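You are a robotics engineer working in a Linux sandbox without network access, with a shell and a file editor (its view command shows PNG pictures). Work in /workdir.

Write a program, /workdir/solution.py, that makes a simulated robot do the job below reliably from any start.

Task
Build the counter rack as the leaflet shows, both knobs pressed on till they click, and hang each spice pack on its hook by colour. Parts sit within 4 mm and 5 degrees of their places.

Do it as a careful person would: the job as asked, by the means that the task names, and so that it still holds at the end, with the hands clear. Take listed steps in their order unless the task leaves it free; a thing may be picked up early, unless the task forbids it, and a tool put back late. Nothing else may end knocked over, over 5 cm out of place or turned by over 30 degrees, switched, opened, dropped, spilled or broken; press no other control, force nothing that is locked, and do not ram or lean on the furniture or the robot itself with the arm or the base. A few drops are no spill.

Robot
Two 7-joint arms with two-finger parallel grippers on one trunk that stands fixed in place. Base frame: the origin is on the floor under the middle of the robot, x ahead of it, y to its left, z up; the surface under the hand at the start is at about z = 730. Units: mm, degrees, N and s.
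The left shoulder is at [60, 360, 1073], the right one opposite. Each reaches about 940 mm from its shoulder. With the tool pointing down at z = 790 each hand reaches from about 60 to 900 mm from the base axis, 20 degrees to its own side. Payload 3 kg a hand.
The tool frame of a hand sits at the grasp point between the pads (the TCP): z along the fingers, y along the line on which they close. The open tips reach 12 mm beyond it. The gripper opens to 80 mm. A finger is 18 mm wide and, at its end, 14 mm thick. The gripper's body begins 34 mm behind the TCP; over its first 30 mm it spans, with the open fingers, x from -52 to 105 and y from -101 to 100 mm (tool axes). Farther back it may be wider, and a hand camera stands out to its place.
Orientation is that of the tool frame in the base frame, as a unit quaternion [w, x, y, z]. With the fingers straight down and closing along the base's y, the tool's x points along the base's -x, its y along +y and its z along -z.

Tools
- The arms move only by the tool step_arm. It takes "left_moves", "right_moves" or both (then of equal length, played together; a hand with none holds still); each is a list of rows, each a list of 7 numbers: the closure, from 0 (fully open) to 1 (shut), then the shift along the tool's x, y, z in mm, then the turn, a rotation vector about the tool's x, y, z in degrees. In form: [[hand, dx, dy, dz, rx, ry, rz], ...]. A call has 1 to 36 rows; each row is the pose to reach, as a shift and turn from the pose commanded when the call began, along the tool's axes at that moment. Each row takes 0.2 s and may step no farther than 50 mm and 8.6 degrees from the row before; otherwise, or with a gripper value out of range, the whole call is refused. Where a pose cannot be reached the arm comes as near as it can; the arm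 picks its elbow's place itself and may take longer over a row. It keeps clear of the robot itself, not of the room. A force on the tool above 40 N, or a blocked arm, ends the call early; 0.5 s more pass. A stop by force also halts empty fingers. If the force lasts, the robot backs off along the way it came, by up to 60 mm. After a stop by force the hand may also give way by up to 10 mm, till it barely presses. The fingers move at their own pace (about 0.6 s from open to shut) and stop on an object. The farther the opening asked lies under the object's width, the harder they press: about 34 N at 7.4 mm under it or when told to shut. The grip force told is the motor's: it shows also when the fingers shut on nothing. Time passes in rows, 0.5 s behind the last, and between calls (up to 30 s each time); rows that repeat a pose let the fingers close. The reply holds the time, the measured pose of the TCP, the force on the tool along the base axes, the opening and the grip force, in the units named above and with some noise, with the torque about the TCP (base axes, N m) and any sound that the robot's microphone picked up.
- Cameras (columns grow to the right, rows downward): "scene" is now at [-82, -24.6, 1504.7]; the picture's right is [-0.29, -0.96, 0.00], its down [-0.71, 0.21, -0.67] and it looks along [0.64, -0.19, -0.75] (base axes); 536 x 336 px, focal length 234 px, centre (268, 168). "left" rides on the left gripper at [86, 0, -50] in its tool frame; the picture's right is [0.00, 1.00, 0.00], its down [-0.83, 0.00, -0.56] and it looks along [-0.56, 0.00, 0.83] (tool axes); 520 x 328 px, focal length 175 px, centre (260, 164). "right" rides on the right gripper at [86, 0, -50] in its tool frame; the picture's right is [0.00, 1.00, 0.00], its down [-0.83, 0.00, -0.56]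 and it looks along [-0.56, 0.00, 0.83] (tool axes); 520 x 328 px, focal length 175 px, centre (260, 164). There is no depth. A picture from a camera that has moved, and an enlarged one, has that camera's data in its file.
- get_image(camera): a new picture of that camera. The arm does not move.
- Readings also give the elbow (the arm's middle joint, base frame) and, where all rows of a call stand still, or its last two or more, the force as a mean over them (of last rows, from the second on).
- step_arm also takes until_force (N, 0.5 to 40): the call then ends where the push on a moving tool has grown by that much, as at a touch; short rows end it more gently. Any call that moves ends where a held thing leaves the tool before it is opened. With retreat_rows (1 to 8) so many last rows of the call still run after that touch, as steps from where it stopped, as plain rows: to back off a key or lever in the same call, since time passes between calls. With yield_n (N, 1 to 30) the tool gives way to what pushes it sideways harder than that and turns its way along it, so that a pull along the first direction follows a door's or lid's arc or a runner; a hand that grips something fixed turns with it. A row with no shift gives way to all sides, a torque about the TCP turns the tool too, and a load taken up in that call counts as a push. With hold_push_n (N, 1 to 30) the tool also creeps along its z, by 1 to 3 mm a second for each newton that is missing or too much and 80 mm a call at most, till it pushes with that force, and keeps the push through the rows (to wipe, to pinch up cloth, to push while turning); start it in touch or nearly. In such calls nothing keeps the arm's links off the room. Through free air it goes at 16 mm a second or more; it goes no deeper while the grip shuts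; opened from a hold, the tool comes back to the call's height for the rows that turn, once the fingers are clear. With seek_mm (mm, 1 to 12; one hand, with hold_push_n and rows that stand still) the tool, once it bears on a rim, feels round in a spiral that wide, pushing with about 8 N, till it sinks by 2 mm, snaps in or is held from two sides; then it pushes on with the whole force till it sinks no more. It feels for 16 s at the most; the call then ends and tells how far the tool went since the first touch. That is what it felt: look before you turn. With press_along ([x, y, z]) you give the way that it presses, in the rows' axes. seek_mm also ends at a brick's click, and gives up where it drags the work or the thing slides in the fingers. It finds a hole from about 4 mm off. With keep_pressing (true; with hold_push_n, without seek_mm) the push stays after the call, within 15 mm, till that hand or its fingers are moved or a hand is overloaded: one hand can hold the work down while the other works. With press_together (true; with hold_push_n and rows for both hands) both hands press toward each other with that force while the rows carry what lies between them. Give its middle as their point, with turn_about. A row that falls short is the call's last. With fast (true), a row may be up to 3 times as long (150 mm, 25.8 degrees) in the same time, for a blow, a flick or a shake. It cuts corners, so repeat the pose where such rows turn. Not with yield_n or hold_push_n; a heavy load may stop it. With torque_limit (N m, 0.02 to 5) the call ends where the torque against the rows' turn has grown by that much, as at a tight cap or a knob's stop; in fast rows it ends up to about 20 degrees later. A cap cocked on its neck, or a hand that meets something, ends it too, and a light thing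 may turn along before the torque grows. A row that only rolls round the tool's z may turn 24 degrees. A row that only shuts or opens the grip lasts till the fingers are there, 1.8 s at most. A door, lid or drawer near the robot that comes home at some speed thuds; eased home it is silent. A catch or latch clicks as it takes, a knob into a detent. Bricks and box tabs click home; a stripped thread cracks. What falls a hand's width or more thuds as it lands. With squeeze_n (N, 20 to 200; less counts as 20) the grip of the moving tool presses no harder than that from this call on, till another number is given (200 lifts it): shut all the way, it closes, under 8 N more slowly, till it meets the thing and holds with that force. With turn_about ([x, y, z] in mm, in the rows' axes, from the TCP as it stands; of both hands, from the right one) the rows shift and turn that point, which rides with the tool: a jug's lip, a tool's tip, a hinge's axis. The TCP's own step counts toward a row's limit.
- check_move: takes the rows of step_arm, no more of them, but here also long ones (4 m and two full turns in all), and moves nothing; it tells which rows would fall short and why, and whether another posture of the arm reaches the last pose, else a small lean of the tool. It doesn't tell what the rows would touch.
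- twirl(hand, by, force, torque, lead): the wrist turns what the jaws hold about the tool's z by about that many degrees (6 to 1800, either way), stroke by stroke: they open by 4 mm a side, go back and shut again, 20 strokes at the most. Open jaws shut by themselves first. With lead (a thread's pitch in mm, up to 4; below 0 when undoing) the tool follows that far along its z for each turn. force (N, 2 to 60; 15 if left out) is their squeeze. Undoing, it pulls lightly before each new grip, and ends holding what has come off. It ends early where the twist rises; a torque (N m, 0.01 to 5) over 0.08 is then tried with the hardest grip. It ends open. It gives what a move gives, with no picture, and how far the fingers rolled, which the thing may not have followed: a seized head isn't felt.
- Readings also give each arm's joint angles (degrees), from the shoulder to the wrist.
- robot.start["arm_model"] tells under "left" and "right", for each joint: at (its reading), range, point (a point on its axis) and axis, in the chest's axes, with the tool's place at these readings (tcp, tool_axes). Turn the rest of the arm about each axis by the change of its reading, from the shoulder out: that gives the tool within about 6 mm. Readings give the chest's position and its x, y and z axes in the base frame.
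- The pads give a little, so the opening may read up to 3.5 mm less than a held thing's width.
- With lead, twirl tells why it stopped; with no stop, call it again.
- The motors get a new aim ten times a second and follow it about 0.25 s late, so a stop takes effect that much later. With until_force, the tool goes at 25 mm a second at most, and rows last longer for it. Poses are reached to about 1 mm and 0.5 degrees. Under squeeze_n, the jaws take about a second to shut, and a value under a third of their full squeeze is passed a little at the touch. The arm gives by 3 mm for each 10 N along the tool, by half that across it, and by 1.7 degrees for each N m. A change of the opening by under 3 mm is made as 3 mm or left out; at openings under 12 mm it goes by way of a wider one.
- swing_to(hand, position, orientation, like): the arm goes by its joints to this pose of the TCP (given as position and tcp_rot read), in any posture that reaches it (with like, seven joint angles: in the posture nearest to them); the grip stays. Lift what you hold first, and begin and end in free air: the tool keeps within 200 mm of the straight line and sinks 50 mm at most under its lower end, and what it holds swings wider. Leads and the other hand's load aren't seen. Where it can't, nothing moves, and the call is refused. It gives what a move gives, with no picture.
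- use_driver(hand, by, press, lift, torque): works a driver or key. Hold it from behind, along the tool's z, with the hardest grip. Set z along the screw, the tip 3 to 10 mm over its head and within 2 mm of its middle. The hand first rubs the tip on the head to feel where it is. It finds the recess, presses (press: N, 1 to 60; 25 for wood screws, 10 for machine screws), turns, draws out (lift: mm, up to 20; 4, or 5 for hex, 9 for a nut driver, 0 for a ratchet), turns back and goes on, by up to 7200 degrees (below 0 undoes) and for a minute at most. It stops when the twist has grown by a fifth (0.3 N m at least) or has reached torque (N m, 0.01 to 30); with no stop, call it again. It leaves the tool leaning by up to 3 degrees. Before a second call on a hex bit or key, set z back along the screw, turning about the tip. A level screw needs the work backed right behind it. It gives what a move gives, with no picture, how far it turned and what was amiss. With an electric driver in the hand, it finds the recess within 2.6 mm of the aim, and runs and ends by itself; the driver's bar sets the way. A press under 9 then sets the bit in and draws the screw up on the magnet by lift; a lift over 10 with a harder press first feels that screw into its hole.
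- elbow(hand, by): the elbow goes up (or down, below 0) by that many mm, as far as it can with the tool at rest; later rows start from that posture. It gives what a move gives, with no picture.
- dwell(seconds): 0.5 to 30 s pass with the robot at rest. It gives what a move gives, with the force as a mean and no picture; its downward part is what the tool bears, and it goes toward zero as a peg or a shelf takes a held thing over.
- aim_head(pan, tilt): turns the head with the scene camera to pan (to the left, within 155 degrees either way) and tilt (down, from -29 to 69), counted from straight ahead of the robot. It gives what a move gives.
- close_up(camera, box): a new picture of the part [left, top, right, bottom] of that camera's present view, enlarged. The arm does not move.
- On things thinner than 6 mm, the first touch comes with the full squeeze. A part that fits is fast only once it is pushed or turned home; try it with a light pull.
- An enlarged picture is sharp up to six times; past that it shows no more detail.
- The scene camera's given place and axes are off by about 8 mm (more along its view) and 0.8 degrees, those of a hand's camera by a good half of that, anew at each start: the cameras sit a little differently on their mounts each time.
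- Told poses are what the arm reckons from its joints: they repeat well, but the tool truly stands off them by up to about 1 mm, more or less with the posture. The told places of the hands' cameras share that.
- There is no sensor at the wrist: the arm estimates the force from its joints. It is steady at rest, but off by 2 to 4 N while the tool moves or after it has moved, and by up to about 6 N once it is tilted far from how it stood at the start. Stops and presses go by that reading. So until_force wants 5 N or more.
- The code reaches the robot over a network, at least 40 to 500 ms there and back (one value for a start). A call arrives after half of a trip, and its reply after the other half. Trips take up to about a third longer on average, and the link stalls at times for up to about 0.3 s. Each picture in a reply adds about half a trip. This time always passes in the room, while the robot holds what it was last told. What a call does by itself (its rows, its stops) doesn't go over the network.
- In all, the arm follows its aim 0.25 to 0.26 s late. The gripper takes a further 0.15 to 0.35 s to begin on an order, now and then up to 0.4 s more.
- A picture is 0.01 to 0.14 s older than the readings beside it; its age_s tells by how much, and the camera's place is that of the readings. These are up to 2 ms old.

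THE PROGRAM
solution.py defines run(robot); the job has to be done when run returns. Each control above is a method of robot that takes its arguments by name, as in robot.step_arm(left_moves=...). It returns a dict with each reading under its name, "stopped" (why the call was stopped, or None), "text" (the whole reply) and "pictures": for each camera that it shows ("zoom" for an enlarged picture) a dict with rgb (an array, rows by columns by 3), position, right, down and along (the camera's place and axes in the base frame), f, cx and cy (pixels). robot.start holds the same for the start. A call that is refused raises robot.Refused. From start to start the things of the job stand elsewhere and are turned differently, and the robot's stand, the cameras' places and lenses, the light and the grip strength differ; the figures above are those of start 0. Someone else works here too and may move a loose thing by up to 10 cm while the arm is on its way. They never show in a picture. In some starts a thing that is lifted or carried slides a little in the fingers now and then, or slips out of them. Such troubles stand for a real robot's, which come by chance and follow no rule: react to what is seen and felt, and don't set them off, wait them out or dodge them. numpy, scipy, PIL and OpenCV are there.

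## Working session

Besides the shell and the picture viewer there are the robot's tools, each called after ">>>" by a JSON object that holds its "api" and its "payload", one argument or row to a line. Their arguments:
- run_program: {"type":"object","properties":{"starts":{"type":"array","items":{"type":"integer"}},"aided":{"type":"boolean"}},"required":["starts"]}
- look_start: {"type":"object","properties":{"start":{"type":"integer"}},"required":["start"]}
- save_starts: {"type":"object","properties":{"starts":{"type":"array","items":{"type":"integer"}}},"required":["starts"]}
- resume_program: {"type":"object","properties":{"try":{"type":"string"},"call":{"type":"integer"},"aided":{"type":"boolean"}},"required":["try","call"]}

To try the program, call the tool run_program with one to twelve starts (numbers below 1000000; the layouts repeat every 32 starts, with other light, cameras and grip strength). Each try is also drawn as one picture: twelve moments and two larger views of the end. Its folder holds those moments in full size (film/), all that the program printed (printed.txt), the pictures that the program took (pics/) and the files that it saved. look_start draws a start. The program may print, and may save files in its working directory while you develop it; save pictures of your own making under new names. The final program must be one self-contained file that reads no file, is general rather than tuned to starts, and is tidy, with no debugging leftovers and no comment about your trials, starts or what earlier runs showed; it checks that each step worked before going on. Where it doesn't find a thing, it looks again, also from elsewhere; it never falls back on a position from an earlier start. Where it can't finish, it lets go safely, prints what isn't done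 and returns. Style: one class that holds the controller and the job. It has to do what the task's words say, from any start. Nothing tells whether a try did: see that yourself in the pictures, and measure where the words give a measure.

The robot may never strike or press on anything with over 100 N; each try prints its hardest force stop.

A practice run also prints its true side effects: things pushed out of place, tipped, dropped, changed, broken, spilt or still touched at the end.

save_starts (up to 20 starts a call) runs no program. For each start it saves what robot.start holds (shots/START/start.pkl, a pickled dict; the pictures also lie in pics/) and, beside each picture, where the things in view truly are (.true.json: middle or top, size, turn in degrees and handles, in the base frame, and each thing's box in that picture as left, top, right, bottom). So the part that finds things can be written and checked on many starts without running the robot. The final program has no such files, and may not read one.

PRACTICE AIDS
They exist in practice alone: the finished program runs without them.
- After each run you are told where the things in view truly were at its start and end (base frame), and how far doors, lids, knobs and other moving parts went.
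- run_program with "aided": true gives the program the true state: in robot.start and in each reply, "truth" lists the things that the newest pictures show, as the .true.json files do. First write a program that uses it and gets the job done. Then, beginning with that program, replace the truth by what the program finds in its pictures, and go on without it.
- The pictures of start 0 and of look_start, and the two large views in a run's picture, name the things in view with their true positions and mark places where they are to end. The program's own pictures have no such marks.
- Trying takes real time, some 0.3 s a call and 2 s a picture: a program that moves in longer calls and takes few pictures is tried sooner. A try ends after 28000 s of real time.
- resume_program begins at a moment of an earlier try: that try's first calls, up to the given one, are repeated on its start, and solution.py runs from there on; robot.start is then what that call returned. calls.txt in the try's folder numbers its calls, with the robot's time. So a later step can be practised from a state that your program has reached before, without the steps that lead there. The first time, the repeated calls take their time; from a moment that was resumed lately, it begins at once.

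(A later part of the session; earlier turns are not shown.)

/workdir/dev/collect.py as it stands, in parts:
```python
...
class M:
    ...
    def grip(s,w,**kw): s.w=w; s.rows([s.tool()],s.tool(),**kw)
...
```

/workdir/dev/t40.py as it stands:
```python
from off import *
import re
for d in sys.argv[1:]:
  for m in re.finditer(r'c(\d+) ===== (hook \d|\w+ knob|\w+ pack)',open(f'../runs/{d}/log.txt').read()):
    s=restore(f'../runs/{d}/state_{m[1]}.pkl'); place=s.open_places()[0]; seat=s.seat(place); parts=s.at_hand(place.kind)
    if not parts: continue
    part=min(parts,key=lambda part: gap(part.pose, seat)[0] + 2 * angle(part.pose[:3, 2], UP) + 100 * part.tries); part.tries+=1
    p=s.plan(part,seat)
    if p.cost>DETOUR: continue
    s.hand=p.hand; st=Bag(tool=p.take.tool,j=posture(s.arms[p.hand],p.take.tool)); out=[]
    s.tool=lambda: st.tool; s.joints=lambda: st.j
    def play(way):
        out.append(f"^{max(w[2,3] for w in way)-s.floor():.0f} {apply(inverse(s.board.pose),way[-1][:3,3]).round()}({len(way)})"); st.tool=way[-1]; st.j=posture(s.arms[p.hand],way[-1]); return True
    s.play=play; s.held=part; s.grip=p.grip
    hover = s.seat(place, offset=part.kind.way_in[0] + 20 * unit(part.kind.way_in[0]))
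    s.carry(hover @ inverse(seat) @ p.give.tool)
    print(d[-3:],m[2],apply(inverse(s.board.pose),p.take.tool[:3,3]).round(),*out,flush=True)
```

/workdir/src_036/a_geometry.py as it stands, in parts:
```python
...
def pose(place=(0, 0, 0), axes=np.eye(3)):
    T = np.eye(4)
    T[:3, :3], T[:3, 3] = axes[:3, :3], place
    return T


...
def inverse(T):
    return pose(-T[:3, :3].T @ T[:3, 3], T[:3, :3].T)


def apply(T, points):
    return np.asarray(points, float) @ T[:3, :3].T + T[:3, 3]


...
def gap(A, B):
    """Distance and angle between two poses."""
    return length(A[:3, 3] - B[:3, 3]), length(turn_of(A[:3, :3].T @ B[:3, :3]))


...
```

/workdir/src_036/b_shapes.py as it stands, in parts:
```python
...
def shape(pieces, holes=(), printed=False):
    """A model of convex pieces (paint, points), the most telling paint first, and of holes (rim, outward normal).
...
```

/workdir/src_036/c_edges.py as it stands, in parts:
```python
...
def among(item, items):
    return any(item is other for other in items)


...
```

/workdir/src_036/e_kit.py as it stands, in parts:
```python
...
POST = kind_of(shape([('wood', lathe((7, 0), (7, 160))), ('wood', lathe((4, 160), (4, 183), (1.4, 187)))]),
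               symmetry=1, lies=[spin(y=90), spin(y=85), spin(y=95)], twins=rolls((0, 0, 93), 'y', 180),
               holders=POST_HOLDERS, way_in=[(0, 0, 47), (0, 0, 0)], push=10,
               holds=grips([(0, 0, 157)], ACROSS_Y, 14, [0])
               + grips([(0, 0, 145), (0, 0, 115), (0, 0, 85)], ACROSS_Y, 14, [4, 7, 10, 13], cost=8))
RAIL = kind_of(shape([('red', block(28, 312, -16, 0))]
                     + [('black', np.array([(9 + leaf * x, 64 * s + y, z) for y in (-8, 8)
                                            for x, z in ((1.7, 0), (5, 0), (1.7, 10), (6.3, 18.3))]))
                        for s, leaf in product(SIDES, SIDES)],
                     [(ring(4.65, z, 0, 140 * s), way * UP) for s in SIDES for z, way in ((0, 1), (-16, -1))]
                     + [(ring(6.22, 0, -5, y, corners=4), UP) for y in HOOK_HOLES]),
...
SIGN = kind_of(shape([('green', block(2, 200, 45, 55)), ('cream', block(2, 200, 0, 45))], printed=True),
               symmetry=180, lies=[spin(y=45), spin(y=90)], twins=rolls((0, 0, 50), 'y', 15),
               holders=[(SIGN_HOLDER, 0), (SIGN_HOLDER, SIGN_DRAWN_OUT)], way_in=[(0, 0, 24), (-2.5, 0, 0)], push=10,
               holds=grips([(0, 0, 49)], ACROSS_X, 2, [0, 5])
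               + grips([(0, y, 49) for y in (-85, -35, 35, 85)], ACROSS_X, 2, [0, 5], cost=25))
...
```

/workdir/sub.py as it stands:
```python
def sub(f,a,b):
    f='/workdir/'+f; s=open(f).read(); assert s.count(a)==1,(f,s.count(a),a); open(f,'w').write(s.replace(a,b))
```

```bash
cd /workdir && sed -n 420,770p src/g_job.py
```

```text
        if caught_anew:
            self.grip.first, self.grip.width = inverse(best.pose) @ tool, self.width()
        return best

    def offset(self, place, views=None):
        """Measures how far the place's part is from its seat, in shares of its slack; infinite if it is not seen."""
        part, before = place.part, place.part.pose
        share, base = self.measure(part, place, views)
        if share < 0.45:
            part.pose = before
            return np.inf
        part.pose = self.seat(place) @ inverse(self.seat(place, base)) @ part.pose
        return misplacement(part, self.seat(place))

    # ------------------------------------------------------------ handling a part

    def plan(self, part, seat=None, holds=None):
        """The cheapest way to take a part into a seat or, with no seat, to lay it down for a better grip.

        After several tries some choices are left out at random, so that a plan that fails isn't repeated.
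        """
        def some(choices):
            return [choice for choice in choices if part.tries < 4 or self.dice.random() < 0.6]

        space = self.space(part)
        if seat is None:
            endings = restings(part, space, self.board.pose, self.arms, self.main, some(YAWS))
        else:
            endings = seatings(part, seat, self.mounts)
        space = Bag(points=space.points, floor=min(space.floor, lowest(part.shape, part.pose) + 1))
        return handling(part, holds or some(part.kind.grips), self.arms, self.main, space, endings)

    @contextmanager
    def reaching(self, plan):
        """Brings the fingers to a part. A hand that has to reach in under something comes out the same way."""
        if plan.cost == np.inf:
            raise RuntimeError('the hand cannot get at the part')
        back = shift(z=-standoff(plan.part.kind, plan.grip.tool))
        entry, near = plan.take.entry, plan.take.tool @ back
        self.use(plan.hand)
        self.opening = plan.take.opening
        self.travel(entry)
        self.play(line(entry, near, 8), until_force=8)
        try:
            self.close_in(plan, back)
            yield
        finally:
            if gap(entry, near)[0] > 1:
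                self.play(line(self.tool(), near, 8) + line(near, entry, 8), until_force=12)

    def close_in(self, plan, back):
        """Checks from close by that the part is still there, and goes the last stretch to it."""
        part, on_part = plan.part, inverse(plan.part.pose) @ plan.take.tool
        if self.measure(part)[0] < LIKELY:
            self.lose(part)
            raise RuntimeError('the part is no longer where it was seen')
        tool = part.pose @ on_part
        self.settle(tool @ back, 1.2)
        self.slide(tool, 5, until_force=8)
        if gap(self.tool(), tool)[0] > 4:
            raise RuntimeError('the fingers met something on the way to the part')

    def take(self, plan):
        with self.reaching(plan):
            self.fingers(0)
            if not max(0.8, plan.grip.width - 4) < self.width() < plan.grip.width + 1.5:
                self.fingers(plan.take.opening)
                raise RuntimeError('the fingers did not close on the part as planned')
            self.held, self.grip = plan.part, Bag(tool=plan.grip.tool, first=plan.grip.tool, width=self.width())

    def rake(self, part):
        plan = raking(part, self.arms, self.space(part), self.known(part), self.dice)
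        with self.reaching(plan):
            start, move = self.tool(), plan.end @ inverse(plan.take.tool)
            self.slide(move @ start, 2, until_force=8)
            part.pose = pose(self.tool()[:3, 3] - start[:3, 3]) @ part.pose
            self.play(line(self.tool(), start, 5), until_force=8)
            self.slide(start @ shift(z=-standoff(part.kind, plan.grip.tool)), 12)

    def carry(self, goal):
        """Takes the held part to the goal. What goes on the rail travels low and in front, not over the rack."""
        kind, board, space = self.held.kind, self.board.pose, self.space()
        load = apply(goal @ inverse(self.grip.tool), kind.shape.cloud) - goal[:3, 3]
        for tool in [] if among(kind, (POST, RAIL, SIGN)) else [self.tool(), goal]:
            y = apply(inverse(board), tool[:3, 3])[1]
            for x, lift in ((-120, 40), (-100, 60), (-100, 120)):
                stop = pose(apply(board, (x, y, lift - load[:, 2].min())), goal)
                if (space.tree.query(load + stop[:3, 3])[0].min() > 12
                        and access(self.arms[self.hand], kind, stop, self.grip, space, spares=[0])[0] < 50):
                    self.travel(stop)
                    break
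        self.travel(goal)

    def release(self, opening):
        part, self.held = self.held, None
        self.fingers(opening)
        self.slide(self.tool() @ shift(z=-standoff(part.kind, self.grip.tool)), 12)

    def lay_down(self, give):
        self.travel(shift(z=25) @ give.tool)
        self.slide(give.tool, 3, until_force=6)
        self.release(give.opening)

    def aim(self, place):
        """Measures how the held part sits in the fingers and where its place is; gives the tool's way in, if any."""
        part = self.held
        share, base = self.measure(part, place)
        if share < 0.45:
            return []
        self.grip.tool = inverse(part.pose) @ self.tool()
        return [nearest(part.kind, self.seat(place, base, offset), part.pose) @ self.grip.tool
                for offset in part.kind.way_in]

    def line_up(self, place, aside):
        """Brings the held part to the start of its way in, shifted aside, and gives that way."""
        way = []
        for _ in range(4):
            way = [aside @ step for step in self.aim(place)]
            close = way and max(gap(self.tool(), way[0])) < 3 + length(aside[:3, 3])
            self.settle(way[0] if way else shift(-8, 0, 8) @ self.tool(), place.kind.play)
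            if close:
                break
        if not way:
            raise RuntimeError('the part is not seen clearly in the fingers')
        return way

    def insert(self, place):
        """Brings the held part into its place. Where it catches, it is aimed anew and tried a little aside."""
        kind, heading = place.kind, spin(z=lean_and_yaw(self.tool())[1])
        for count, (x, y) in enumerate([(0, 0), (0, 0), (1, 0), (-1, 0), (0, 0.8), (0, -0.8), (2, 0), (-2, 0)]):
            way = self.line_up(place, pose(apply(heading, (x, y, 0)) * (0.7 + kind.play)))
            if self.press(kind, way[-1], kind.push * min(1 + count / 10, 1.35)) if kind.push else self.thread(way):
                return
            self.slide(way[0], 5)
        raise RuntimeError('the part does not go into its place')

    def press(self, kind, home, force):
        """Lowers the held part till it bears; True if it is then home, and has clicked where it has to."""
        self.clicked = False
        self.slide(shift(z=-3 - 0.35 * force) @ home, 2 if kind.way_in[0, 2] > 30 else 1.2, until_force=force)
        return self.clicked if kind is KNOB else self.tool()[2, 3] - home[2, 3] < 4

    def thread(self, way):
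        """Leads the held pack over the tip of its hook and along it."""
        return self.play([step for a, b in zip(way, way[1:]) for step in line(a, b, 3)], until_force=6)

    def push_back(self, spot, run_up, opening):
        """With the sides of the fingertips, gently pushes what is before a spot of the rack back as far as the spot."""
        pushing = pose(spot, self.foot.pose) @ spin(y=-10) @ DOWN @ shift(9, 0, -12)
        clear = pose(-run_up * self.foot.pose[:3, 0]) @ pushing
        self.opening = opening
        self.travel(clear)
        self.slide(pushing, 1.5, until_force=8)
        self.slide(clear, 1.5)

    def recover(self):
        """After a mishap: lays down what is still in the hand, or takes the empty hand up and unwinds the arm."""
        if self.held is None:
            if self.tool()[2, 3] < self.floor() + 260:
                self.slide(self.tool() @ shift(z=-30), 10)
            self.rise(300)
            self.swing(self.tool(), unwound(self.arms[self.hand], self.joints()))
            return
        kind, space = self.held.kind, self.space()
        gives = restings(self.held, space, self.board.pose, self.arms, self.main)(self.hand, self.grip)
        give = best_end(self.arms[self.hand], kind, self.grip, gives, space)
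        if give.cost < np.inf:
            self.lay_down(give)
        else:
            self.slide(shift(z=space.floor - lowest(kind.shape, self.held.pose)) @ self.tool(), 4, until_force=6)
            self.release(min(self.grip.width + 10, 80))

    # ------------------------------------------------------------ the job

    def prepare(self):
        """Finds the rack and calibrates the cameras on it."""
        for self.hand in self.arms:
            self.park()
        self.find_foot()
        self.main = min(self.arms, key=lambda hand: length(self.arms[hand].points[0] - middle_of(self.foot)))
        self.hand = self.main
        self.measure_foot()
        self.park()
        stretches = [apply(self.foot.pose, block(200, 380, 0, 50, y=y)) for y in (0, 220, -220)]
        self.adopt('scene', [self.shoot('scene', stretch) for stretch in stretches])

    def choose(self, kind, goal):
        """Picks a loose part of the kind, best an upright one near its goal, and takes a close look at it."""
        self.use(self.main)
        parts = self.seek(kind)
        if not parts:
            raise RuntimeError('the part is not to be found')
        part = min(parts, key=lambda part: gap(part.pose, goal)[0] + 2 * angle(part.pose[:3, 2], UP) + 100 * part.tries)
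        part.tries += 1
        if not self.locate(part, part.pose):
            self.lose(part)
            raise RuntimeError('the part is not where it was seen')
        if kind is SIGN:
            # Its lower edge is easily mistaken for its shadow, so the upper one tells if it stands in its holder.
            x, y, z = apply(inverse(self.board.pose) @ part.pose, 55 * UP)
            if np.hypot(x - SIGN_HOLDER, z - 55) < 7:
                part.pose = self.board.pose @ shift(SIGN_HOLDER, y)
        return part

    def draw_out_sign(self):
        """Slides the sign along its holder: right behind the finished rack the hand would have no room for it."""
        part = self.choose(SIGN, self.foot.pose)
        x, y, z = apply(inverse(self.board.pose), middle_of(part))
        if abs(x - SIGN_HOLDER) < 8 and y > SIGN_DRAWN_OUT + 15 and z > 20:
            move = pose(self.board.pose[:3, 1] * (SIGN_DRAWN_OUT - y))
            plan = self.plan(part, move @ part.pose)
            self.take(plan)
            start, lift = self.tool(), shift(z=2.5)
            way = [lift @ start, *line(lift @ start, lift @ move @ start, 5), move @ start]
            arrived = self.play(way, until_force=9)
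            self.release(plan.take.opening)
            if not arrived:
                raise RuntimeError('the sign caught on something')
        self.sign_ready, part.tries = True, 0

    def cramped_knobs(self):
        """The knobs so near the arm's base that the hand, to take them, has to lean to where the rack will stand."""
        return [part for part in self.at_hand(KNOB)
                if part.tries < 3 and length((middle_of(part) - self.arms[self.main].points[0])[:2]) < 290]

    def draw_out_knob(self):
        plan = self.plan(self.choose(KNOB, self.cramped_knobs()[0].pose))
        self.take(plan)
        self.lay_down(plan.give)

    def fill_place(self):
        """One go at the next place: fetches a part for it and puts it in, or lays it down for a better grip."""
        place = self.open_places()[0]
        seat = self.seat(place)
        part = self.choose(place.kind, seat)
        if hangs(part, seat):
            self.push_back(apply(seat, (-4, 0, part.kind.bearing - 7)), 38, opening=18)
            part.pose = nearest(part.kind, seat, part.pose)
        elif misplacement(part, seat) > 0.7:
            plan = self.plan(part, seat)
            if plan.cost > DETOUR and self.lay_better(part, plan.cost):
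                return
            self.take(plan)
            self.in_doubt, self.upright = True, False
            hover = self.seat(place, offset=part.kind.way_in[0] + 20 * unit(part.kind.way_in[0]))
            self.carry(hover @ inverse(seat) @ plan.give.tool)
            self.insert(place)
            self.release(plan.give.opening)
        place.part = part
        if self.offset(place) > 0.75:
            self.inspect(place)
        self.in_doubt = not self.open_places()

    def lay_better(self, part, cost):
        """Moves a part into the open, if that is clearly easier than seating it from where it lies."""
        detour = self.plan(part)
        if min(cost, detour.cost) == np.inf:
            detour = self.plan(part, holds=makeshift_grips(part, self.dice))
        if min(cost, detour.cost) == np.inf:
            self.rake(part)
        elif detour.cost + DETOUR / 2 < cost:
            self.take(detour)
            self.lay_down(detour.give)
        else:
            return False
        return True

    def straighten(self):
        """Eases both posts upright by their knobs: the weight of the packs has drawn them forward in their sockets."""
        self.use(self.main)
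        for side in SIDES:
            self.push_back(apply(self.foot.pose, (23, 140 * side, 192)), 16, opening=0)
        self.upright = True

    def inspect(self, place):
        """Looks at a placed part from several sides, and frees the place if the part is not right in it."""
        part = place.part
        offset = self.offset(place, self.look(self.zone(middle_of(part), part.shape.radius + 30, part), 4))
        if offset > min(0.8 + 0.1 * part.tries, 1.2):
            place.part = None
            if offset == np.inf and not self.locate(part, part.pose):
                self.lose(part)
            raise RuntimeError(f'the {place.name} does not sit right')

    def review(self):
        """Looks the whole rack over: follows it if it has been pushed, and inspects the parts that look amiss."""
        self.use(self.main)
        self.park()
        views = self.look(self.zone(apply(self.foot.pose, 110 * UP), 180), 4)
        filled = [place for place in self.places if place.part is not None]
        ghost, level = body(FOOT.shape, self.foot.pose), (4, 4, 0.01, 0.01, 0.01, 1.5)
        align([ghost], ghost.pose, level, views, self.known(self.foot), self.dice, coarse=2)
        seen = fit(views, [ghost], [freedom([ghost], level)], self.known(self.foot))
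        if seen > CLEAR and (np.array(gap(ghost.pose, self.foot.pose)) > (1.5, 0.5)).any():
            move = ghost.pose @ inverse(self.foot.pose)
            for thing in [self.foot] + [place.part for place in filled]:
                thing.pose = move @ thing.pose
        carriers = [base for place in filled for base in place.bases]
        for place in filled:
            before = place.part.pose
            amiss = not among(place, carriers) and self.offset(place, views) > 0.9
            place.part.pose = before
            if amiss:
                self.inspect(place)
        self.in_doubt = False

    def next_step(self):
        if 'scene' not in self.tints:
            return self.prepare
        if not self.sign_ready:
            return self.draw_out_sign
        if self.places[0].part is None and self.cramped_knobs():
            return self.draw_out_knob
        if not (self.upright or self.open_places()):
            return self.straighten
        if self.in_doubt:
            return self.review
        return self.fill_place if self.open_places() else None

    def build(self):
        """Takes step after step till the job is done or one step has failed too often."""
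        tries, mishap = Counter(), None
        for step in iter(self.next_step, None):
            stage = step, len(self.open_places())
            tries[stage] += 1
            if tries[stage] > 16:
                break
            try:
                if mishap:
                    self.recover()
                step()
                mishap = None
            except (RuntimeError, self.robot.Refused) as error:
                mishap = error
        with suppress(RuntimeError, self.robot.Refused):
            if mishap:
                self.recover()
            self.park()
        if self.next_step():
            undone = ', '.join(place.name for place in self.open_places()) or 'the last check'
            print(f'Not done: {undone} ({mishap or "no good grip was found"}).')
        else:
            print('The rack is built and the packs hang on it.')


def run(robot):
    RackBuilder(robot).build()
```

```bash
cd /workdir && python - <<'E'
from sub import sub
sub('src/g_job.py','''        """Takes the held part to the goal. What goes on the rail travels low and in front, not over the rack."""
        kind, board, space = self.held.kind, self.board.pose, self.space()
        load = apply(goal @ inverse(self.grip.tool), kind.shape.cloud) - goal[:3, 3]
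        for tool in [] if among(kind, (POST, RAIL, SIGN)) else [self.tool(), goal]:
            y = apply(inverse(board), tool[:3, 3])[1]
            for x, lift in ((-120, 40), (-100, 60), (-100, 120)):
                stop = pose(apply(board, (x, y, lift - load[:, 2].min())), goal)
''','''        """Takes the held part to the goal. A small one goes round the front, where it is easily picked up again."""
        kind, board, space = self.held.kind, self.board.pose, self.space()
        load = apply(goal @ inverse(self.grip.tool), kind.shape.cloud) - goal[:3, 3]
        direct = among(kind, (POST, RAIL, SIGN)) or gap(self.tool(), goal)[0] < 80
        for tool in [] if direct else [self.tool(), goal]:
            _, y, z = apply(inverse(board), tool[:3, 3])
            for x, lift in ((-120, 40), (-100, 60), (-100, 120), (-80, 140)):
                stop = pose(apply(board, (x, y, max(z, lift - load[:, 2].min()))), goal)
''')
E
./mk.sh debug && cd dev && export PYTHONWARNINGS=ignore && (timeout 550 python t40.py 034_start207 > /tmp/a.txt 2>&1 & timeout 550 python t40.py 036_start214 > /tmp/b.txt 2>&1; wait; cat /tmp/a.txt /tmp/b.txt)
```

```text
2147 solution.py
207 left knob [-140.  243.   16.] ^60 [-120.  243.   58.](15) ^232 [-120.  140.  232.](7) ^233 [ 28. 140. 233.](5)
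207 right knob [-175.  357.   18.] ^57 [-120.  357.   57.](11) ^232 [-120. -142.  232.](30) ^232 [  28. -142.  232.](5)
207 hook 2 [-80. 280.  31.] ^80 [-120.  280.   69.](7) ^231 [-120.   32.  231.](13) ^231 [ 20.  32. 231.](5)
207 hook 3 [ 34. 305.  29.] ^69 [-120.  305.   69.](8) ^231 [-80. -32. 231.](17) ^231 [ 20. -32. 231.](4)
207 hook 1 [-131.  160.   29.] ^180 [-120.  160.   71.](18) ^234 [-121.   96.  234.](10) ^234 [ 19.  96. 234.](5)
207 hook 4 [-85. 396.  29.] ^71 [-120.  396.   71.](14) ^251 [-120.  -96.  234.](33) ^234 [ 19. -96. 234.](5)
207 green pack [ -88. -260.  124.] ^245 [-100. -259.  245.](6) ^242 [-120.   78.  204.](12) ^204 [-58.  78. 204.](2)
207 yellow pack [   1. -259.  126.] ^245 [-100. -259.  245.](8) ^241 [-100.   13.  204.](9) ^204 [-59.  13. 204.](2)
207 red pack [ -90. -346.  126.] ^186 [-120. -346.  165.](6) ^265 [-80. -51. 265.](13) ^246 [-59. -51. 205.](3)
207 blue pack [   2. -346.  127.] ^187 [-120. -346.  165.](9) ^265 [ -81. -115.  265.](11) ^245 [ -58. -115.  204.](3)
214 left knob [-214.  222.   17.] ^60 [-120.  222.   58.](20) ^233 [-120.  140.  233.](7) ^233 [ 27. 140. 233.](5)
214 right knob [-145.  200.   18.] ^58 [-120.  200.   58.](5) ^233 [-120. -140.  233.](21) ^233 [  28. -140.  233.](5)
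214 hook 2 [-81. 280.  30.] ^80 [-120.  280.   69.](7) ^231 [-120.   32.  231.](14) ^232 [ 19.  32. 232.](5)
214 hook 3 [ 38. 307.  26.] ^69 [-120.  307.   69.](9) ^232 [-120.  -32.  232.](18) ^232 [ 19. -32. 232.](5)
214 hook 1 [-120.  336.   31.] ^72 [-120.  336.   72.](25) ^235 [-120.   96.  235.](11) ^235 [ 15.  96. 235.](5)
214 hook 4 [-160.  200.   26.] ^140 [-120.  200.   69.](34) ^232 [-120.  -96.  232.](18) ^232 [ 20. -96. 232.](5)
214 green pack [ -89. -260.  126.] ^185 [-120. -260.  165.](6) ^205 [-120.   77.  205.](13) ^205 [-59.  77. 204.](2)
214 yellow pack [   3. -260.  126.] ^186 [-120. -260.  165.](9) ^204 [-120.   13.  204.](12) ^205 [-59.  13. 205.](2)
214 red pack [ -88. -348.  126.] ^186 [-120. -348.  165.](6) ^206 [-120.  -50.  206.](13) ^206 [-59. -50. 206.](2)
214 blue pack [   2. -347.  127.] ^186 [-120. -347.  165.](9) ^205 [-120. -114.  205.](11) ^205 [ -58. -114.  205.](2)
```

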